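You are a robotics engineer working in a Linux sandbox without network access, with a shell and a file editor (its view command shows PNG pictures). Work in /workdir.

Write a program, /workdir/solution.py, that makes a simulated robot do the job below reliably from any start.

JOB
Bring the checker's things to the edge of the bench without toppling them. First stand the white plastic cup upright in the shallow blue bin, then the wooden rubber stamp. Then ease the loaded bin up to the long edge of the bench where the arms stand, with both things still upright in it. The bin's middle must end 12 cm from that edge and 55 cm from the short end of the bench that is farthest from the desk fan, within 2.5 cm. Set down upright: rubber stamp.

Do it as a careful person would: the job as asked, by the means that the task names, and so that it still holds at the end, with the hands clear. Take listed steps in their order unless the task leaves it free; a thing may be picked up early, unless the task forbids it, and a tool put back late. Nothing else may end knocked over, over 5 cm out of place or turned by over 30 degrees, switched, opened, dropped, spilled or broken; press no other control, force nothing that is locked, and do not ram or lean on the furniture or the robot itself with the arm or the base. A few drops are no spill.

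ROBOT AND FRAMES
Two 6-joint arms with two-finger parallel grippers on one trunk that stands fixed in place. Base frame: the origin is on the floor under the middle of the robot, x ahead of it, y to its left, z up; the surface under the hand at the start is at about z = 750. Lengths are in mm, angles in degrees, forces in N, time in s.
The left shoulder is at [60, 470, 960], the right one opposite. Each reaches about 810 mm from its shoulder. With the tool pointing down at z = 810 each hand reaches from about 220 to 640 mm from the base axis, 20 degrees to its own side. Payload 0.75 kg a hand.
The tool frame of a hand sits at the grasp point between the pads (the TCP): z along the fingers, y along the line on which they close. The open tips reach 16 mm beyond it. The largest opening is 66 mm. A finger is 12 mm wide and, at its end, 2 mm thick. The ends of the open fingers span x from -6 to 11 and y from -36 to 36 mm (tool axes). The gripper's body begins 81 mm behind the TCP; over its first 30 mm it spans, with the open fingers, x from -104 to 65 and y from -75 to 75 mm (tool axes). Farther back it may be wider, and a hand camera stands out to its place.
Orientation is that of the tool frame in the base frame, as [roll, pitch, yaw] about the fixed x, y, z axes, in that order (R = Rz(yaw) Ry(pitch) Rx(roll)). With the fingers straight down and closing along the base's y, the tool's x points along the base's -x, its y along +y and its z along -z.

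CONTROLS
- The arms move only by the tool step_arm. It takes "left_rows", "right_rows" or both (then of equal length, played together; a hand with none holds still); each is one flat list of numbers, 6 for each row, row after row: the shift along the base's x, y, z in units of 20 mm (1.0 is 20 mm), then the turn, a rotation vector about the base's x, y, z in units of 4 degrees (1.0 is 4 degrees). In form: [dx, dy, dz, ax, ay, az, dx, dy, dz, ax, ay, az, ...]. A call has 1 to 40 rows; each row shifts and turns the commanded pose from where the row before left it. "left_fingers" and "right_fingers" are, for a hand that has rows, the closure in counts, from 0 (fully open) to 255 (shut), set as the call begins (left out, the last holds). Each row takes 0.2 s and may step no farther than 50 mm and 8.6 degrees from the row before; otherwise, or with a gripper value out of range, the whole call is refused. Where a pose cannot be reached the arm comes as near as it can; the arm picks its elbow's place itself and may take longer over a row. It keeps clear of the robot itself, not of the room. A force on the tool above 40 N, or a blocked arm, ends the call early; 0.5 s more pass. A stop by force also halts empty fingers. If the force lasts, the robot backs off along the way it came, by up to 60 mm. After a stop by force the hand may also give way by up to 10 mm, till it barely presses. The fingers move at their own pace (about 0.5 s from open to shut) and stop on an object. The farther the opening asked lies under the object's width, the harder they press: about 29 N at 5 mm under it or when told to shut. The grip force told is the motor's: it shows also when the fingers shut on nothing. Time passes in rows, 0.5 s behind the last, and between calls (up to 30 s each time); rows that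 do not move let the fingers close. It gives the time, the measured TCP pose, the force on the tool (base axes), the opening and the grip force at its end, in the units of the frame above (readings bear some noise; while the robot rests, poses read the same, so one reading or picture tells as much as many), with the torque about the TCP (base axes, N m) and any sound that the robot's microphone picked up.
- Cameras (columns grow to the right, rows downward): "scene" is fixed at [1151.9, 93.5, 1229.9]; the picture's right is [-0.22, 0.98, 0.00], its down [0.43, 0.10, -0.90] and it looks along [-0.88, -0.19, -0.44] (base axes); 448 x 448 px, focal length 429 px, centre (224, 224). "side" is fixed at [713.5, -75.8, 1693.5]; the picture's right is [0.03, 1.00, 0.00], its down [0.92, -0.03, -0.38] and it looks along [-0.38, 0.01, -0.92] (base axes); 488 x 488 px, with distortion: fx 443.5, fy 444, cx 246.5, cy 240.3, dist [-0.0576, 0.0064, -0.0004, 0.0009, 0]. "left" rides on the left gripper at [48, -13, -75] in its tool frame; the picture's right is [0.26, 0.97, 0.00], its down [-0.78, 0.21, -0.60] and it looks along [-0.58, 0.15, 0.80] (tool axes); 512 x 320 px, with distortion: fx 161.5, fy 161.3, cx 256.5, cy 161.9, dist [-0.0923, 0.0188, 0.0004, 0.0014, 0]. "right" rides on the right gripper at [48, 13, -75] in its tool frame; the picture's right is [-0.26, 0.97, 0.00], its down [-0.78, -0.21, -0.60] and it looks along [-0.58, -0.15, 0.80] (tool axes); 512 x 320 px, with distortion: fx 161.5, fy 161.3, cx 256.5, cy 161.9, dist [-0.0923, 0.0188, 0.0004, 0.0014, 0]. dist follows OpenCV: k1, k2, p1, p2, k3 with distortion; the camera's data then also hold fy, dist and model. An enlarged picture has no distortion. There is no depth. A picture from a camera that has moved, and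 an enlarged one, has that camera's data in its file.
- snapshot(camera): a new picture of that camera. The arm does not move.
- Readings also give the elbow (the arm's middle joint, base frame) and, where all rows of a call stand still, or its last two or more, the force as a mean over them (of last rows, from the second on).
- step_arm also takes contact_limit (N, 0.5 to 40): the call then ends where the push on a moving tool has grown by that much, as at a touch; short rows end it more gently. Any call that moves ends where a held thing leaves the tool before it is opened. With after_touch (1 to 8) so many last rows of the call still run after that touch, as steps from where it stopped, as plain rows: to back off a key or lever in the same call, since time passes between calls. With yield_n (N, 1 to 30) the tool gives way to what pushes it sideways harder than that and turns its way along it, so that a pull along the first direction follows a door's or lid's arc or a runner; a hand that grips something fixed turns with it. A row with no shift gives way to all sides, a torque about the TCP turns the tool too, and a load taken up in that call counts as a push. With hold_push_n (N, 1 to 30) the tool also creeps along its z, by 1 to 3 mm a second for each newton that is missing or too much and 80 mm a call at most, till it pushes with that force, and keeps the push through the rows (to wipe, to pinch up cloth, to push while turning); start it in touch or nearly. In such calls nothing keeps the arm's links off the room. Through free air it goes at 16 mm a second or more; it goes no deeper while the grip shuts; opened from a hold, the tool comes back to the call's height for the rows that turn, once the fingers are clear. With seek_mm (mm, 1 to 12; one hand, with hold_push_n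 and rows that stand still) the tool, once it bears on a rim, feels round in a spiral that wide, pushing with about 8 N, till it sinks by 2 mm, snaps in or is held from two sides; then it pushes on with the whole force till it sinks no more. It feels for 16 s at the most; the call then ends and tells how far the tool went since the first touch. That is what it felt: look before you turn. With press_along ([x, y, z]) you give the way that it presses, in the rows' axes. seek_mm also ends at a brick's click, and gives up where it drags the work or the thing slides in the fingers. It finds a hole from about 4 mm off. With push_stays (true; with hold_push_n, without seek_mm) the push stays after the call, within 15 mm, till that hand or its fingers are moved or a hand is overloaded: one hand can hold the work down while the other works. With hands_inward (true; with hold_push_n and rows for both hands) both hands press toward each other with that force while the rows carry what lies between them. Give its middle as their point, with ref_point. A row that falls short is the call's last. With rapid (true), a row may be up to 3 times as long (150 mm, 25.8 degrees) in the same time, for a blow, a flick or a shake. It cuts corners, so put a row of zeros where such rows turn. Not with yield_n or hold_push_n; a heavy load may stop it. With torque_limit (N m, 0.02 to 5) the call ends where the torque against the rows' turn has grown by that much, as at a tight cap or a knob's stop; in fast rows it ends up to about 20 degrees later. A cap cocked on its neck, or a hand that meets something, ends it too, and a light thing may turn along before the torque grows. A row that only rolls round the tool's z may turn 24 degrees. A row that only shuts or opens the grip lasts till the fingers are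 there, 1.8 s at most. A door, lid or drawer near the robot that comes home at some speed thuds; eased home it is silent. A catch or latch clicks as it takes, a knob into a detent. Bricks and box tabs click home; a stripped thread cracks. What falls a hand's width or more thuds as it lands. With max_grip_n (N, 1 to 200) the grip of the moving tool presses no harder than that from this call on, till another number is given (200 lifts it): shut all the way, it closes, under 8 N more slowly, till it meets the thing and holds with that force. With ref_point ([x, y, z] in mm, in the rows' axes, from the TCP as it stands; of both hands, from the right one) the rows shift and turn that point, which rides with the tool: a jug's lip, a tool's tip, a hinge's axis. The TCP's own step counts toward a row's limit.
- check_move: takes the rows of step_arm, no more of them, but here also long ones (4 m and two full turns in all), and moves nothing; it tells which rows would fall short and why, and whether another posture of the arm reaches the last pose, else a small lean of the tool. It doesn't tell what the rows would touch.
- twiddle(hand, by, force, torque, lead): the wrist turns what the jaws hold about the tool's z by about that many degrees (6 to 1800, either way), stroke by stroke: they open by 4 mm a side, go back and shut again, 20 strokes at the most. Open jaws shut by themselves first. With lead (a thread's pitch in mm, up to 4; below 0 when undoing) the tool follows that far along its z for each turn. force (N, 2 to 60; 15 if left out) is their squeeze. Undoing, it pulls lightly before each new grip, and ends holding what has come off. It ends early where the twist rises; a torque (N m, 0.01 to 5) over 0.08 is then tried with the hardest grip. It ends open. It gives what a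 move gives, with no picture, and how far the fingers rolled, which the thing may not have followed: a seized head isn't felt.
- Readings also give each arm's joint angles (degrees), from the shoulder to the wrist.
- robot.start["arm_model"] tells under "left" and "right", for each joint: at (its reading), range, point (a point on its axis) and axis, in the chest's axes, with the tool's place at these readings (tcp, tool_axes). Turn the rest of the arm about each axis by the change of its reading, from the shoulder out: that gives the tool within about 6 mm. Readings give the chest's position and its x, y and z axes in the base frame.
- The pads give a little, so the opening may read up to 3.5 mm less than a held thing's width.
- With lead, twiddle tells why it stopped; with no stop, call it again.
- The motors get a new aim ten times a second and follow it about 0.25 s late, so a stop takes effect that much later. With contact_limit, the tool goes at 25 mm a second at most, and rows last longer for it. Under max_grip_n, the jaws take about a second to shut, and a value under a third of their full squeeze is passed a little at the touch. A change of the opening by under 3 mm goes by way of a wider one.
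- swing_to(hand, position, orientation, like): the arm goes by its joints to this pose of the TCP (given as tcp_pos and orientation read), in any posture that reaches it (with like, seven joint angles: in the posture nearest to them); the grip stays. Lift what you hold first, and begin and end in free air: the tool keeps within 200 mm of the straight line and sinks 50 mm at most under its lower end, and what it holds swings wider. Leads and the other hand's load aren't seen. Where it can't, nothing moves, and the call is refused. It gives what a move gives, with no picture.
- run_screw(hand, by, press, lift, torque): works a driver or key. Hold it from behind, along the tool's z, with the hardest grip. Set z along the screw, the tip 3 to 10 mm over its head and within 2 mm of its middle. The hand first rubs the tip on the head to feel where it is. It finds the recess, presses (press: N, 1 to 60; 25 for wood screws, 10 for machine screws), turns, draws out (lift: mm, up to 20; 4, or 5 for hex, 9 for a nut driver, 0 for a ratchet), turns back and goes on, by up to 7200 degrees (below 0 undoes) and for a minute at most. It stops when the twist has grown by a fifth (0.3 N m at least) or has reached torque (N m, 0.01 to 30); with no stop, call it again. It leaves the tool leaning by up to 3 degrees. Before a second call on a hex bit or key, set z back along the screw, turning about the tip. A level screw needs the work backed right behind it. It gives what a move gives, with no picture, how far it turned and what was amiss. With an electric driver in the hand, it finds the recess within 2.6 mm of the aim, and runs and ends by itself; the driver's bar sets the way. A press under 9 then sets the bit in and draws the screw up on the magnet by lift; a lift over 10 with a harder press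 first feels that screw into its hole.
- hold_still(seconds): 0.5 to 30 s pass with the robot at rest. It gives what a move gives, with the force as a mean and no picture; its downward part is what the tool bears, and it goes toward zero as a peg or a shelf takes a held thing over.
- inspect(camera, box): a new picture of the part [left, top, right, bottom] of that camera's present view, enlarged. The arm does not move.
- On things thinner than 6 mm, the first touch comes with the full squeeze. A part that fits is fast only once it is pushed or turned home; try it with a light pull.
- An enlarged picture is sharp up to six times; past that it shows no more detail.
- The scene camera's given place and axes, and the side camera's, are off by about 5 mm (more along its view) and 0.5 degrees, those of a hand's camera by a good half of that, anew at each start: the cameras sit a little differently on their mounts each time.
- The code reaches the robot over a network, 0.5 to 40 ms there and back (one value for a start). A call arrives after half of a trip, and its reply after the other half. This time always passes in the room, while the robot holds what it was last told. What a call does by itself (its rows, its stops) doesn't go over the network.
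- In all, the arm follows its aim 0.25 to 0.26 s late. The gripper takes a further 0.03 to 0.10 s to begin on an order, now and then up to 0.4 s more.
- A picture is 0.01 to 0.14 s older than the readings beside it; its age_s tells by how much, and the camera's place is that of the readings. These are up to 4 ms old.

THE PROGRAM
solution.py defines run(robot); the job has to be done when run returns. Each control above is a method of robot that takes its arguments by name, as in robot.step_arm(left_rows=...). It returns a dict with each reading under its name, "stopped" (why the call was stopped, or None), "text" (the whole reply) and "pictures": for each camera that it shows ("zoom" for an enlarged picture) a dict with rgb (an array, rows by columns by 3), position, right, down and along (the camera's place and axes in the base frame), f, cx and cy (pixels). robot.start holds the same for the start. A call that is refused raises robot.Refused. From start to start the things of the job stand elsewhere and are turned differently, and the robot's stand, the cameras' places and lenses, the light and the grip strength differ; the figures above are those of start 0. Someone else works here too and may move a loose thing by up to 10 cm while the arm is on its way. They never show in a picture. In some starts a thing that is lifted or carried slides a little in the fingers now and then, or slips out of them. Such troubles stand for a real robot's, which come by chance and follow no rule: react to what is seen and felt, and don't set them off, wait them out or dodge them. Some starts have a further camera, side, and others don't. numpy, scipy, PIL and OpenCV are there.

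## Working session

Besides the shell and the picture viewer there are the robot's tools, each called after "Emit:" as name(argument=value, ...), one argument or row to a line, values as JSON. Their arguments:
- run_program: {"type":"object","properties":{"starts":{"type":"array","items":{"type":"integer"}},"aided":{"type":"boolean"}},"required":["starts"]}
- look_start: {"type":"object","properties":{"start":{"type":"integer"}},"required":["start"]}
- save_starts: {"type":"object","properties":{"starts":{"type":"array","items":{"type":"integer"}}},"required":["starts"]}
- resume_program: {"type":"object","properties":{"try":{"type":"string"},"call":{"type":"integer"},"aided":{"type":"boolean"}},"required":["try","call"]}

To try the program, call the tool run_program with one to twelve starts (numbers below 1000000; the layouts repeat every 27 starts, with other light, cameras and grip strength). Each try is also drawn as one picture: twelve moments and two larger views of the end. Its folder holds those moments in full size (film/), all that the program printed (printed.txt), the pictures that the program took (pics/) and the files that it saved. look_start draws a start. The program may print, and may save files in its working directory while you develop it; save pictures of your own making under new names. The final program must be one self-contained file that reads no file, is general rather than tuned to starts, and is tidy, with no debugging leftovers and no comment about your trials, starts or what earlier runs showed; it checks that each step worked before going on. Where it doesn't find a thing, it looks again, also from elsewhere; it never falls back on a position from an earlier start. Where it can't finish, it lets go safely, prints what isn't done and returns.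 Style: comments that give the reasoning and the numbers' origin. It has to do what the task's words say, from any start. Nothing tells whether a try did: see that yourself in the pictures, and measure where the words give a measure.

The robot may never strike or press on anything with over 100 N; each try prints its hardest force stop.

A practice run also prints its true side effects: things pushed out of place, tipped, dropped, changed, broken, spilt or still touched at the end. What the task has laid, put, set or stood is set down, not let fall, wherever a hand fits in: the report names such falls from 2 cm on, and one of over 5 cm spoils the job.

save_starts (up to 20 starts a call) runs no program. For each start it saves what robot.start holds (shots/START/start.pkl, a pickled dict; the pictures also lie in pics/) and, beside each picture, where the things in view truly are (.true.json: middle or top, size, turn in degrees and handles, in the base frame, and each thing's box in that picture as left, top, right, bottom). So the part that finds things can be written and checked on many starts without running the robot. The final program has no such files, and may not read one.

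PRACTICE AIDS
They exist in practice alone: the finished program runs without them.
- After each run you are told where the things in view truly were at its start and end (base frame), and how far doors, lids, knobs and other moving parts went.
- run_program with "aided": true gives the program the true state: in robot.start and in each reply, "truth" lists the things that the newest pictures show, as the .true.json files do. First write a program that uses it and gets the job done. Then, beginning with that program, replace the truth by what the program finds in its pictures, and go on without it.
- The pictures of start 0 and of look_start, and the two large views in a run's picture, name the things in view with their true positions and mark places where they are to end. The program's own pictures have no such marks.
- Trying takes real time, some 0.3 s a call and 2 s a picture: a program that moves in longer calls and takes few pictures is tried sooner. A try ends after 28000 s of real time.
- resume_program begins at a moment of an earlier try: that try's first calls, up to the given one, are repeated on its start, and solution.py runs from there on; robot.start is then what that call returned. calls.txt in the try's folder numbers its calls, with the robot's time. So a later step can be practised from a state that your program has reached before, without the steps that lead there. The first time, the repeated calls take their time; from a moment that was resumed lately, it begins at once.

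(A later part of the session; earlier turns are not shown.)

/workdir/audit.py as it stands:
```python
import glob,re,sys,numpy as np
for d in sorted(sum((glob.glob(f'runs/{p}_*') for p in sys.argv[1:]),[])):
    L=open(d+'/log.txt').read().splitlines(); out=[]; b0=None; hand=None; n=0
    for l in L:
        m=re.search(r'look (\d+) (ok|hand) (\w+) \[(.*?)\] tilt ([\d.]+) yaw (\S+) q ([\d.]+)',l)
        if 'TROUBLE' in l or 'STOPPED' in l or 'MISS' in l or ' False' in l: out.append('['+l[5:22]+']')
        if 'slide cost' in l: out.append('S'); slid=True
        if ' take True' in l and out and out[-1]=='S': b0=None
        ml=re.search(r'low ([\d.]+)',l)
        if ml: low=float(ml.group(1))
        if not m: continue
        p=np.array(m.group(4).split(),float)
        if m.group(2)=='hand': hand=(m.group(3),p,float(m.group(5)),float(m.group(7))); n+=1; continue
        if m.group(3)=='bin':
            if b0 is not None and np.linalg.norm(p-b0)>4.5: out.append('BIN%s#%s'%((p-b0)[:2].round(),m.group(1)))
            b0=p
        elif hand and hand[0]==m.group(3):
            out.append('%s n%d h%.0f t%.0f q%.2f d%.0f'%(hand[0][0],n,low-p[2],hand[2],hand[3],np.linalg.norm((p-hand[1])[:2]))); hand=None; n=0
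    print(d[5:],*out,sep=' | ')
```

View /workdir/v/a.png

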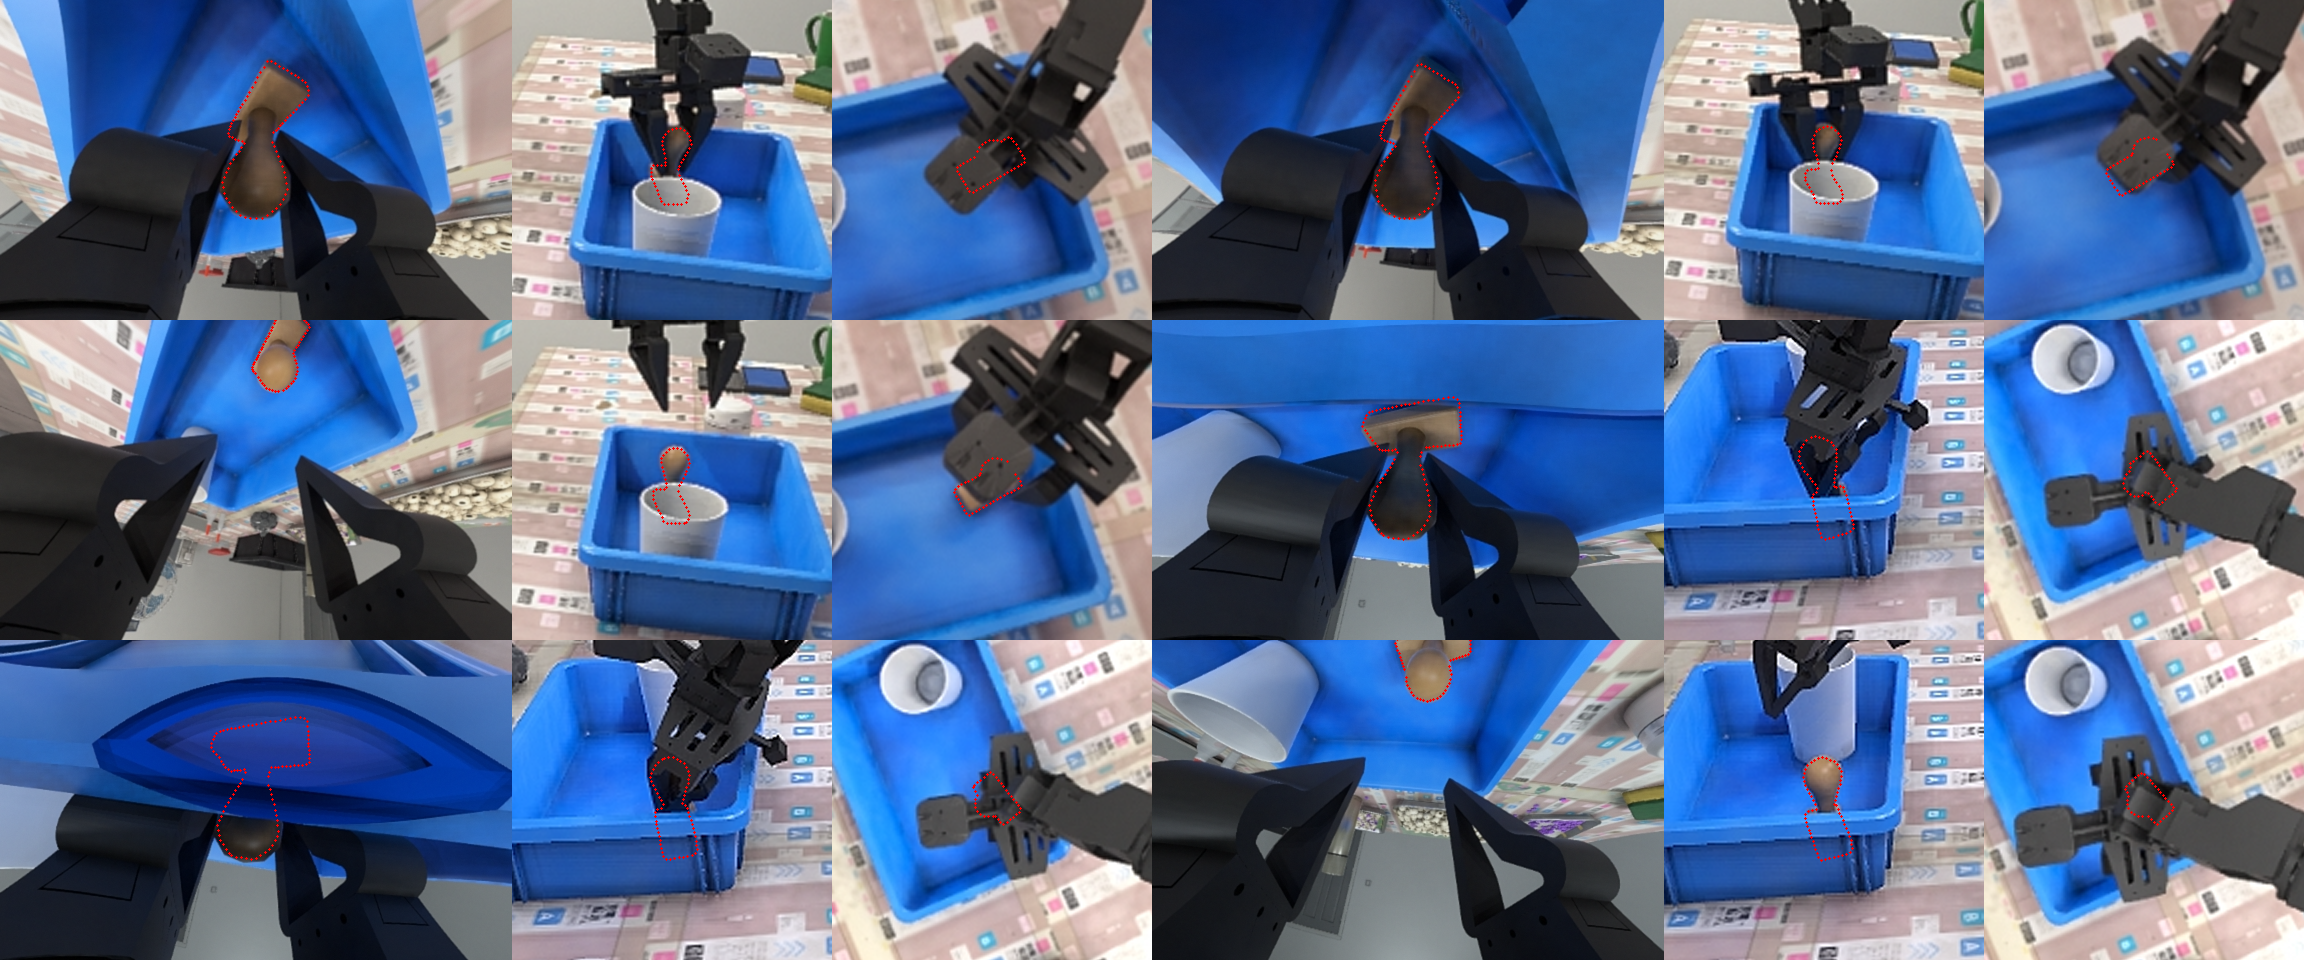

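Emit:
run_program(
  starts=[131,132,133,134,135,136,137,138,139,140,141,142],
)

```text
start 131: the program ran to its end; ended at 276 s after 237 calls; force stops 0; side effects: none; picture: runs/026_start131/film.png
truly, at the start (base frame, mm): reject cup middle [394.0, -361.0, 800.0], turned 131.0 degrees; shallow blue bin top [576.0, -167.0, 754.0], turned -180.0 degrees; rubber stamp middle [331.0, 272.0, 788.0], turned 2.0 degrees; shallow bin middle [576.0, -167.0, 789.0], turned -180.0 degrees; bare bench strip top [370.0, -100.0, 750.0], turned 90.0 degrees; dial middle [555.0, 250.0, 798.0], turned to 0.0 degrees (shut 0.0, open 355.0); clockwork timer middle [555.0, 250.0, 767.0], turned -110.0 degrees; nozzle cap middle [635.0, -365.0, 838.0], turned 65.0 degrees; fresh glue bottle middle [635.0, -365.0, 798.0], turned 65.0 degrees; nozzle cap middle [700.0, -420.0, 838.0], turned 115.0 degrees; batch card middle [570.0, 390.0, 751.0], turned 94.0 degrees; fresh glue bottle middle [700.0, -420.0, 798.0], turned 115.0 degrees
truly, at the end (base frame, mm): reject cup middle [378.0, 35.0, 804.0], turned 166.0 degrees; shallow blue bin top [357.0, 126.0, 754.0], turned 180.0 degrees; rubber stamp middle [312.0, 144.0, 792.0], turned -47.0 degrees; shallow bin middle [357.0, 126.0, 789.0], turned 180.0 degrees; bare bench strip top [370.0, -100.0, 750.0], turned 90.0 degrees; bench scale tare button middle [579.0, -645.0, 769.0], slid to -0.0 (shut 0.0, open 2.0); ink pad middle [595.0, 535.0, 758.0], turned 90.0 degrees; batch card middle [570.0, 390.0, 751.0], turned 94.0 degrees; nozzle cap middle [635.0, -365.0, 838.0], turned 65.0 degrees
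truly, parts that move: dial turns from 0 (shut) to 355 (open) degrees: 0 at the start, 0 to 0 on the way, 0 at the end; bench scale tare button slides from 0 (shut) to 2 (open) mm: -0 at the start, -0 to -0 on the way, -0 at the end
Done: cup and stamp stand in the bin at its place.
goal [358.6 121.4] bin [356.4 122.7]

start 132: the program ran to its end; ended at 243 s after 195 calls; force stops 0; side effects: none; picture: runs/026_start132/film.png
truly, at the start (base frame, mm): reject cup middle [314.0, -113.0, 800.0], turned 87.0 degrees; shallow blue bin top [572.0, -1.0, 754.0], turned -180.0 degrees; rubber stamp middle [339.0, 169.0, 788.0], turned 75.0 degrees; shallow bin middle [572.0, -1.0, 789.0], turned -180.0 degrees; bare bench strip top [370.0, -50.0, 750.0], turned 90.0 degrees; dial middle [555.0, 300.0, 798.0], turned to 0.0 degrees (shut 0.0, open 355.0); clockwork timer middle [555.0, 300.0, 767.0], turned -110.0 degrees; nozzle cap middle [635.0, -315.0, 838.0], turned 65.0 degrees; batch card middle [570.0, 440.0, 751.0], turned 94.0 degrees; fresh glue bottle middle [635.0, -315.0, 798.0], turned 65.0 degrees
truly, at the end (base frame, mm): reject cup middle [336.0, 94.0, 804.0], turned 103.0 degrees; shallow blue bin top [357.0, 180.0, 754.0], turned 179.0 degrees; rubber stamp middle [316.0, 246.0, 792.0], turned 103.0 degrees; shallow bin middle [357.0, 180.0, 789.0], turned 179.0 degrees; bare bench strip top [370.0, -50.0, 750.0], turned 90.0 degrees; batch card middle [570.0, 440.0, 751.0], turned 94.0 degrees; ink pad middle [595.0, 585.0, 758.0], turned 90.0 degrees; dial middle [555.0, 300.0, 798.0], turned to 0.0 degrees (shut 0.0, open 355.0)
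truly, parts that move: dial turns from 0 (shut) to 355 (open) degrees: 0 at the start, 0 to 0 on the way, 0 at the end; bench scale tare button slides from 0 (shut) to 2 (open) mm: -0 at the start, -0 to -0 on the way, -0 at the end; desk fan vanes turns from 0 (shut) to 180 (open) degrees: 0 at the start, 0 to 0 on the way, 0 at the end
Done: cup and stamp stand in the bin at its place.
goal [358.5 175.5] bin [355.9 178.6]

start 133: the program ran to its end; ended at 228 s after 182 calls; force stops 0; side effects: none; picture: runs/026_start133/film.png
truly, at the start (base frame, mm): reject cup middle [298.0, -228.0, 800.0], turned -127.0 degrees; shallow blue bin top [532.0, -27.0, 754.0], turned -180.0 degrees; rubber stamp middle [347.0, 258.0, 788.0], turned -142.0 degrees; shallow bin middle [532.0, -27.0, 789.0], turned -180.0 degrees; bare bench strip top [320.0, -150.0, 750.0], turned 90.0 degrees; dial middle [505.0, 200.0, 798.0], turned to 0.0 degrees (shut 0.0, open 355.0); clockwork timer middle [505.0, 200.0, 767.0], turned -110.0 degrees; batch card middle [520.0, 340.0, 751.0], turned 94.0 degrees; nozzle cap middle [585.0, -415.0, 838.0], turned 65.0 degrees; fresh glue bottle middle [585.0, -415.0, 798.0], turned 65.0 degrees; ink pad middle [545.0, 485.0, 758.0], turned 90.0 degrees; sponge middle [675.0, 400.0, 766.0]; nozzle cap middle [650.0, -470.0, 838.0], turned 115.0 degrees; tyre bag middle [744.0, -361.0, 775.0]; plain toy head middle [808.0, 106.0, 779.0], turned -61.0 degrees; plain toy head middle [814.0, 150.0, 763.0], turned 128.0 degrees
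truly, at the end (base frame, mm): reject cup middle [289.0, -9.0, 804.0], turned -95.0 degrees; shallow blue bin top [311.0, 79.0, 754.0], turned 178.0 degrees; rubber stamp middle [268.0, 151.0, 792.0], turned -138.0 degrees; shallow bin middle [311.0, 79.0, 789.0], turned 178.0 degrees; bare bench strip top [320.0, -150.0, 750.0], turned 90.0 degrees; nozzle cap middle [585.0, -415.0, 838.0], turned 65.0 degrees; ink pad middle [545.0, 485.0, 758.0], turned 90.0 degrees; nozzle cap middle [650.0, -470.0, 838.0], turned 115.0 degrees; fresh glue bottle middle [585.0, -415.0, 798.0], turned 65.0 degrees; batch card middle [520.0, 340.0, 751.0], turned 94.0 degrees; bench scale middle [615.0, -640.0, 759.0], turned -90.0 degrees
truly, parts that move: dial turns from 0 (shut) to 355 (open) degrees: 0 at the start, 0 to 0 on the way, 0 at the end; bench scale tare button slides from 0 (shut) to 2 (open) mm: -0 at the start, -0 to -0 on the way, -0 at the end
Done: cup and stamp stand in the bin at its place.
goal [314.8  73.8] bin [312.8  76.4]

start 134: the program ran to its end; ended at 242 s after 191 calls; force stops 0; side effects: none; picture: runs/026_start134/film.png
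truly, at the start (base frame, mm): reject cup middle [335.0, -234.0, 800.0], turned 169.0 degrees; shallow blue bin top [552.0, -180.0, 754.0], turned 180.0 degrees; rubber stamp middle [357.0, 78.0, 788.0], turned -110.0 degrees; shallow bin middle [552.0, -180.0, 789.0], turned 180.0 degrees; bare bench strip top [370.0, -100.0, 750.0], turned 90.0 degrees; nozzle cap middle [635.0, -365.0, 838.0], turned 65.0 degrees; fresh glue bottle middle [635.0, -365.0, 798.0], turned 65.0 degrees; dial middle [555.0, 250.0, 798.0], turned to 0.0 degrees (shut 0.0, open 355.0); nozzle cap middle [700.0, -420.0, 838.0], turned 115.0 degrees; clockwork timer middle [555.0, 250.0, 767.0], turned -110.0 degrees; fresh glue bottle middle [700.0, -420.0, 798.0], turned 115.0 degrees; tyre bag middle [793.0, -312.0, 775.0]; bench scale tare button middle [579.0, -645.0, 769.0], slid to -0.0 (shut 0.0, open 2.0)
truly, at the end (base frame, mm): reject cup middle [317.0, 34.0, 804.0], turned 147.0 degrees; shallow blue bin top [356.0, 124.0, 754.0], turned 179.0 degrees; rubber stamp middle [374.0, 146.0, 792.0], turned -136.0 degrees; shallow bin middle [356.0, 124.0, 789.0], turned 179.0 degrees; bare bench strip top [370.0, -100.0, 750.0], turned 90.0 degrees; bench scale tare button middle [579.0, -645.0, 769.0], slid to -0.0 (shut 0.0, open 2.0); ink pad middle [595.0, 535.0, 758.0], turned 90.0 degrees; batch card middle [570.0, 390.0, 751.0], turned 94.0 degrees; nozzle cap middle [635.0, -365.0, 838.0], turned 65.0 degrees
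truly, parts that move: dial turns from 0 (shut) to 355 (open) degrees: 0 at the start, 0 to 0 on the way, 0 at the end; bench scale tare button slides from 0 (shut) to 2 (open) mm: -0 at the start, -0 to -0 on the way, -0 at the end
Done: cup and stamp stand in the bin at its place.
goal [362.6 127.2] bin [359.2 128.2]

start 135: the program ran to its end; ended at 235 s after 197 calls; force stops 0; side effects: none; picture: runs/026_start135/film.png
truly, at the start (base frame, mm): reject cup middle [475.0, -343.0, 800.0], turned 58.0 degrees; shallow blue bin top [555.0, -13.0, 754.0], turned 180.0 degrees; rubber stamp middle [398.0, 232.0, 788.0], turned 142.0 degrees; shallow bin middle [555.0, -13.0, 789.0], turned 180.0 degrees; bare bench strip top [370.0, -100.0, 750.0], turned 90.0 degrees; dial middle [555.0, 250.0, 798.0], turned to 0.0 degrees (shut 0.0, open 355.0); clockwork timer middle [555.0, 250.0, 767.0], turned -110.0 degrees; nozzle cap middle [635.0, -365.0, 838.0], turned 65.0 degrees; batch card middle [570.0, 390.0, 751.0], turned 94.0 degrees; fresh glue bottle middle [635.0, -365.0, 798.0], turned 65.0 degrees; nozzle cap middle [700.0, -420.0, 838.0], turned 115.0 degrees
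truly, at the end (base frame, mm): reject cup middle [339.0, 41.0, 804.0], turned 111.0 degrees; shallow blue bin top [358.0, 130.0, 754.0], turned 179.0 degrees; rubber stamp middle [317.0, 217.0, 792.0], turned 132.0 degrees; shallow bin middle [358.0, 130.0, 789.0], turned 179.0 degrees; bare bench strip top [370.0, -100.0, 750.0], turned 90.0 degrees; bench scale tare button middle [579.0, -645.0, 769.0], slid to -0.0 (shut 0.0, open 2.0); ink pad middle [595.0, 535.0, 758.0], turned 90.0 degrees; nozzle cap middle [635.0, -365.0, 838.0], turned 65.0 degrees; batch card middle [570.0, 390.0, 751.0], turned 94.0 degrees
truly, parts that move: dial turns from 0 (shut) to 355 (open) degrees: 0 at the start, 0 to 0 on the way, 0 at the end; bench scale tare button slides from 0 (shut) to 2 (open) mm: -0 at the start, -0 to -0 on the way, -0 at the end
Done: cup and stamp stand in the bin at its place.
goal [361.5 123.1] bin [361.5 126.6]

start 136: the program ran to its end; ended at 274 s after 240 calls; force stops 0; side effects: none; picture: runs/026_start136/film.png
truly, at the start (base frame, mm): reject cup middle [426.0, -432.0, 800.0], turned -8.0 degrees; shallow blue bin top [567.0, -171.0, 754.0], turned 180.0 degrees; rubber stamp middle [359.0, 212.0, 788.0], turned 106.0 degrees; shallow bin middle [567.0, -171.0, 789.0], turned 180.0 degrees; bare bench strip top [370.0, -150.0, 750.0], turned 90.0 degrees; dial middle [555.0, 200.0, 798.0], turned to 0.0 degrees (shut 0.0, open 355.0); clockwork timer middle [555.0, 200.0, 767.0], turned -110.0 degrees; nozzle cap middle [635.0, -415.0, 838.0], turned 65.0 degrees; fresh glue bottle middle [635.0, -415.0, 798.0], turned 65.0 degrees; nozzle cap middle [700.0, -470.0, 838.0], turned 115.0 degrees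; batch card middle [570.0, 340.0, 751.0], turned 94.0 degrees; fresh glue bottle middle [700.0, -470.0, 798.0], turned 115.0 degrees
truly, at the end (base frame, mm): reject cup middle [373.0, -16.0, 804.0], turned 41.0 degrees; shallow blue bin top [353.0, 78.0, 754.0], turned 179.0 degrees; rubber stamp middle [313.0, 99.0, 792.0], turned 58.0 degrees; shallow bin middle [353.0, 78.0, 789.0], turned 179.0 degrees; bare bench strip top [370.0, -150.0, 750.0], turned 90.0 degrees; nozzle cap middle [635.0, -415.0, 838.0], turned 65.0 degrees; ink pad middle [595.0, 485.0, 758.0], turned 90.0 degrees
truly, parts that move: dial turns from 0 (shut) to 355 (open) degrees: 0 at the start, 0 to 0 on the way, 0 at the end; bench scale tare button slides from 0 (shut) to 2 (open) mm: -0 at the start, -0 to -0 on the way, -0 at the end
Done: cup and stamp stand in the bin at its place.
goal [359.9  77.8] bin [354.3  80.5]

start 137: the program ran to its end; ended at 235 s after 192 calls; force stops 0; side effects: none; picture: runs/026_start137/film.png
truly, at the start (base frame, mm): reject cup middle [477.0, -367.0, 800.0], turned -57.0 degrees; shallow blue bin top [545.0, -66.0, 754.0], turned 180.0 degrees; rubber stamp middle [337.0, 293.0, 788.0], turned 65.0 degrees; shallow bin middle [545.0, -66.0, 789.0], turned 180.0 degrees; bare bench strip top [370.0, -100.0, 750.0], turned 90.0 degrees; dial middle [555.0, 250.0, 798.0], turned to 0.0 degrees (shut 0.0, open 355.0); clockwork timer middle [555.0, 250.0, 767.0], turned -110.0 degrees; batch card middle [570.0, 390.0, 751.0], turned 94.0 degrees; nozzle cap middle [635.0, -365.0, 838.0], turned 65.0 degrees
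truly, at the end (base frame, mm): reject cup middle [405.0, 39.0, 804.0], turned -17.0 degrees; shallow blue bin top [359.0, 126.0, 754.0], turned -179.0 degrees; rubber stamp middle [314.0, 196.0, 792.0], turned 91.0 degrees; shallow bin middle [359.0, 126.0, 789.0], turned -179.0 degrees; bare bench strip top [370.0, -100.0, 750.0], turned 90.0 degrees; bench scale tare button middle [579.0, -645.0, 769.0], slid to -0.0 (shut 0.0, open 2.0); ink pad middle [595.0, 535.0, 758.0], turned 90.0 degrees; batch card middle [570.0, 390.0, 751.0], turned 94.0 degrees; nozzle cap middle [635.0, -365.0, 838.0], turned 65.0 degrees
truly, parts that move: dial turns from 0 (shut) to 355 (open) degrees: 0 at the start, 0 to 0 on the way, 0 at the end; bench scale tare button slides from 0 (shut) to 2 (open) mm: -0 at the start, -0 to -0 on the way, -0 at the end
Done: cup and stamp stand in the bin at its place.
goal [360.5 126.5] bin [360.  128.4]

start 138: the program ran to its end; ended at 292 s after 253 calls; force stops 0; side effects: none; picture: runs/026_start138/film.png
truly, at the start (base frame, mm): reject cup middle [299.0, -192.0, 800.0], turned -3.0 degrees; shallow blue bin top [578.0, -143.0, 754.0], turned -180.0 degrees; rubber stamp middle [340.0, 204.0, 788.0], turned 15.0 degrees; shallow bin middle [578.0, -143.0, 789.0], turned -180.0 degrees; bare bench strip top [370.0, -150.0, 750.0], turned 90.0 degrees; dial middle [555.0, 200.0, 798.0], turned to 0.0 degrees (shut 0.0, open 355.0); clockwork timer middle [555.0, 200.0, 767.0], turned -110.0 degrees; nozzle cap middle [635.0, -415.0, 838.0], turned 65.0 degrees; fresh glue bottle middle [635.0, -415.0, 798.0], turned 65.0 degrees; batch card middle [570.0, 340.0, 751.0], turned 94.0 degrees
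truly, at the end (base frame, mm): reject cup middle [317.0, -13.0, 804.0], turned -27.0 degrees; shallow blue bin top [356.0, 77.0, 754.0], turned 179.0 degrees; rubber stamp middle [316.0, 118.0, 792.0], turned -49.0 degrees; shallow bin middle [356.0, 77.0, 789.0], turned 179.0 degrees; bare bench strip top [370.0, -150.0, 750.0], turned 90.0 degrees; nozzle cap middle [635.0, -415.0, 838.0], turned 65.0 degrees; ink pad middle [595.0, 485.0, 758.0], turned 90.0 degrees
truly, parts that move: dial turns from 0 (shut) to 355 (open) degrees: 0 at the start, 0 to 0 on the way, 0 at the end; bench scale tare button slides from 0 (shut) to 2 (open) mm: -0 at the start, -0 to -0 on the way, -0 at the end
Done: cup and stamp stand in the bin at its place.
goal [356.6  75.1] bin [354.5  75.2]

start 139: the program ran to its end; ended at 302 s after 252 calls; force stops 0; side effects: none; picture: runs/026_start139/film.png
truly, at the start (base frame, mm): reject cup middle [328.0, -334.0, 800.0], turned -3.0 degrees; shallow blue bin top [617.0, -82.0, 754.0], turned 180.0 degrees; rubber stamp middle [493.0, 209.0, 788.0], turned -69.0 degrees; shallow bin middle [617.0, -82.0, 789.0], turned 180.0 degrees; bare bench strip top [420.0, -100.0, 750.0], turned 90.0 degrees; dial middle [605.0, 250.0, 798.0], turned to 0.0 degrees (shut 0.0, open 355.0); nozzle cap middle [685.0, -365.0, 838.0], turned 65.0 degrees; clockwork timer middle [605.0, 250.0, 767.0], turned -110.0 degrees; fresh glue bottle middle [685.0, -365.0, 798.0], turned 65.0 degrees
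truly, at the end (base frame, mm): reject cup middle [446.0, 43.0, 804.0], turned 24.0 degrees; shallow blue bin top [409.0, 133.0, 754.0], turned 178.0 degrees; rubber stamp middle [364.0, 91.0, 792.0], turned -135.0 degrees; shallow bin middle [409.0, 133.0, 789.0], turned 178.0 degrees; bare bench strip top [420.0, -100.0, 750.0], turned 90.0 degrees; bench scale tare button middle [629.0, -645.0, 769.0], slid to -0.0 (shut 0.0, open 2.0)
truly, parts that move: dial turns from 0 (shut) to 355 (open) degrees: 0 at the start, 0 to 0 on the way, 0 at the end; bench scale tare button slides from 0 (shut) to 2 (open) mm: -0 at the start, -0 to -0 on the way, -0 at the end
Done: cup and stamp stand in the bin at its place.
goal [408.5 130.5] bin [408.8 137.2]

start 140: the program ran to its end; ended at 273 s after 234 calls; force stops 0; side effects: none; picture: runs/026_start140/film.png
truly, at the start (base frame, mm): reject cup middle [330.0, -339.0, 800.0], turned 129.0 degrees; shallow blue bin top [653.0, -225.0, 754.0], turned 180.0 degrees; rubber stamp middle [357.0, 139.0, 788.0], turned 91.0 degrees; shallow bin middle [653.0, -225.0, 789.0], turned 180.0 degrees; bare bench strip top [370.0, -250.0, 750.0], turned 90.0 degrees; nozzle cap middle [635.0, -515.0, 838.0], turned 65.0 degrees; fresh glue bottle middle [635.0, -515.0, 798.0], turned 65.0 degrees; dial middle [555.0, 100.0, 798.0], turned to 0.0 degrees (shut 0.0, open 355.0); clockwork timer middle [555.0, 100.0, 767.0], turned -110.0 degrees; nozzle cap middle [700.0, -570.0, 838.0], turned 115.0 degrees; fresh glue bottle middle [700.0, -570.0, 798.0], turned 115.0 degrees; batch card middle [570.0, 240.0, 751.0], turned 94.0 degrees; tyre bag middle [793.0, -462.0, 775.0]; flask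 lid middle [893.0, -345.0, 947.0], turned 90.0 degrees
truly, at the end (base frame, mm): reject cup middle [315.0, -110.0, 804.0], turned 141.0 degrees; shallow blue bin top [356.0, -23.0, 754.0], turned 178.0 degrees; rubber stamp middle [374.0, -2.0, 792.0], turned 76.0 degrees; shallow bin middle [356.0, -23.0, 789.0], turned 178.0 degrees; bare bench strip top [370.0, -250.0, 750.0], turned 90.0 degrees; nozzle cap middle [635.0, -515.0, 838.0], turned 65.0 degrees; fresh glue bottle middle [635.0, -515.0, 798.0], turned 65.0 degrees; nozzle cap middle [700.0, -570.0, 838.0], turned 115.0 degrees
truly, parts that move: dial turns from 0 (shut) to 355 (open) degrees: 0 at the start, 0 to 0 on the way, 0 at the end
Done: cup and stamp stand in the bin at its place.
goal [357.7 -23.9] bin [356.  -22.7]

start 141: the program ran to its end; ended at 217 s after 183 calls; force stops 0; side effects: none; picture: runs/026_start141/film.png
truly, at the start (base frame, mm): reject cup middle [295.0, -202.0, 800.0], turned 145.0 degrees; shallow blue bin top [534.0, 8.0, 754.0], turned 180.0 degrees; rubber stamp middle [306.0, 191.0, 788.0], turned -140.0 degrees; shallow bin middle [534.0, 8.0, 789.0], turned 180.0 degrees; bare bench strip top [370.0, -50.0, 750.0], turned 90.0 degrees; dial middle [555.0, 300.0, 798.0], turned to 0.0 degrees (shut 0.0, open 355.0); clockwork timer middle [555.0, 300.0, 767.0], turned -110.0 degrees; batch card middle [570.0, 440.0, 751.0], turned 94.0 degrees; nozzle cap middle [635.0, -315.0, 838.0], turned 65.0 degrees; fresh glue bottle middle [635.0, -315.0, 798.0], turned 65.0 degrees
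truly, at the end (base frame, mm): reject cup middle [340.0, 88.0, 804.0], turned 177.0 degrees; shallow blue bin top [357.0, 180.0, 754.0], turned -179.0 degrees; rubber stamp middle [313.0, 253.0, 792.0], turned -140.0 degrees; shallow bin middle [357.0, 180.0, 789.0], turned -179.0 degrees; bare bench strip top [370.0, -50.0, 750.0], turned 90.0 degrees; batch card middle [570.0, 440.0, 751.0], turned 94.0 degrees; ink pad middle [595.0, 585.0, 758.0], turned 90.0 degrees; dial middle [555.0, 300.0, 798.0], turned to 0.0 degrees (shut 0.0, open 355.0)
truly, parts that move: dial turns from 0 (shut) to 355 (open) degrees: 0 at the start, 0 to 0 on the way, 0 at the end; bench scale tare button slides from 0 (shut) to 2 (open) mm: -0 at the start, -0 to -0 on the way, -0 at the end; desk fan vanes turns from 0 (shut) to 180 (open) degrees: 0 at the start, 0 to 0 on the way, 0 at the end
Done: cup and stamp stand in the bin at its place.
goal [358.2 175.3] bin [356.7 178.7]

start 142: the program ran to its end; ended at 238 s after 203 calls; force stops 0; side effects: none; picture: runs/026_start142/film.png
truly, at the start (base frame, mm): reject cup middle [348.0, -407.0, 800.0], turned 71.0 degrees; shallow blue bin top [583.0, -116.0, 754.0], turned 180.0 degrees; rubber stamp middle [346.0, 29.0, 788.0], turned -156.0 degrees; shallow bin middle [583.0, -116.0, 789.0], turned 180.0 degrees; bare bench strip top [320.0, -150.0, 750.0], turned 90.0 degrees; nozzle cap middle [585.0, -415.0, 838.0], turned 65.0 degrees; fresh glue bottle middle [585.0, -415.0, 798.0], turned 65.0 degrees; nozzle cap middle [650.0, -470.0, 838.0], turned 115.0 degrees; dial middle [505.0, 200.0, 798.0], turned to 0.0 degrees (shut 0.0, open 355.0); fresh glue bottle middle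 [650.0, -470.0, 798.0], turned 115.0 degrees; clockwork timer middle [505.0, 200.0, 767.0], turned -110.0 degrees; tyre bag middle [743.0, -362.0, 775.0]; bench scale middle [615.0, -640.0, 759.0], turned -90.0 degrees; flask lid middle [843.0, -245.0, 947.0], turned 90.0 degrees; batch card middle [520.0, 340.0, 751.0], turned 94.0 degrees; bench scale tare button middle [529.0, -695.0, 769.0], slid to -0.0 (shut 0.0, open 2.0)
truly, at the end (base frame, mm): reject cup middle [293.0, -9.0, 804.0], turned 105.0 degrees; shallow blue bin top [315.0, 81.0, 754.0], turned 179.0 degrees; rubber stamp middle [271.0, 85.0, 792.0], turned 133.0 degrees; shallow bin middle [315.0, 81.0, 789.0], turned 179.0 degrees; bare bench strip top [320.0, -150.0, 750.0], turned 90.0 degrees; nozzle cap middle [585.0, -415.0, 838.0], turned 65.0 degrees; bench scale tare button middle [529.0, -695.0, 769.0], slid to -0.0 (shut 0.0, open 2.0); ink pad middle [545.0, 485.0, 758.0], turned 90.0 degrees; nozzle cap middle [650.0, -470.0, 838.0], turned 115.0 degrees; fresh glue bottle middle [585.0, -415.0, 798.0], turned 65.0 degrees; batch card middle [520.0, 340.0, 751.0], turned 94.0 degrees; bench scale middle [615.0, -640.0, 759.0], turned -90.0 degrees; fresh glue bottle middle [650.0, -470.0, 798.0], turned 115.0 degrees
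truly, parts that move: dial turns from 0 (shut) to 355 (open) degrees: 0 at the start, 0 to 0 on the way, 0 at the end; bench scale tare button slides from 0 (shut) to 2 (open) mm: -0 at the start, -0 to -0 on the way, -0 at the end
Done: cup and stamp stand in the bin at its place.
goal [310.6  78. ] bin [313.1  81.9]
```

```bash
cd /workdir && python3 audit.py 026
```

```text
026_start131 | c n5 h-1 t2 q0.94 d2 | s n5 h-1 t2 q0.66 d1 | s n5 h0 t1 q0.67 d3 | S | S
026_start132 | [take False 36.2 0] | c n5 h-2 t2 q0.88 d2 | s n5 h1 t2 q0.38 d0 | S | S
026_start133 | c n5 h-0 t3 q0.86 d3 | s n5 h-1 t3 q0.52 d4 | S | S
026_start134 | c n5 h-1 t2 q0.84 d1 | s n5 h1 t3 q0.74 d4 | S | S
026_start135 | [take False 35.8 0] | c n6 h-1 t2 q0.94 d2 | s n5 h1 t2 q0.84 d7 | S | S
026_start136 | c n5 h1 t0 q0.95 d2 | s n6 h1 t0 q0.83 d1 | s n5 h-1 t0 q0.49 d1 | S | S
026_start137 | c n6 h0 t3 q0.95 d3 | s n5 h-4 t11 q0.42 d2 | S | S
026_start138 | [take False 36.1 0] | c n5 h-0 t2 q0.88 d1 | s n5 h-1 t1 q0.64 d1 | s n5 h-1 t2 q0.62 d4 | S | S
026_start139 | c n6 h-2 t3 q0.91 d7 | s n5 h1 t1 q0.77 d2 | s n5 h3 t1 q0.53 d3 | S | S
026_start140 | [take False 36.3 0] | c n5 h-0 t2 q0.76 d1 | s n5 h-2 t3 q0.52 d2 | S | S | S
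026_start141 | c n6 h-2 t1 q0.80 d2 | s n5 h2 t4 q0.72 d5 | S | S
026_start142 | c n6 h-1 t0 q0.80 d2 | s n5 h2 t0 q0.82 d1 | S | S
```

```bash
cd /workdir && cat build.sh && sh build.sh && wc -l solution.py && awk 'length>120' solution.py | head && grep -n -i -E "debug|trial|start [0-9]|open\(|pickle|json|imwrite|truth|earlier run|practice" solution.py | head -20; python3 -c "import ast;ast.parse(open('solution.py').read())"
```

```text
# sh build.sh [debug.py [more.py]] : without arguments the clean program
cat src/p*.py "$@" > solution.py
1795 solution.py
```

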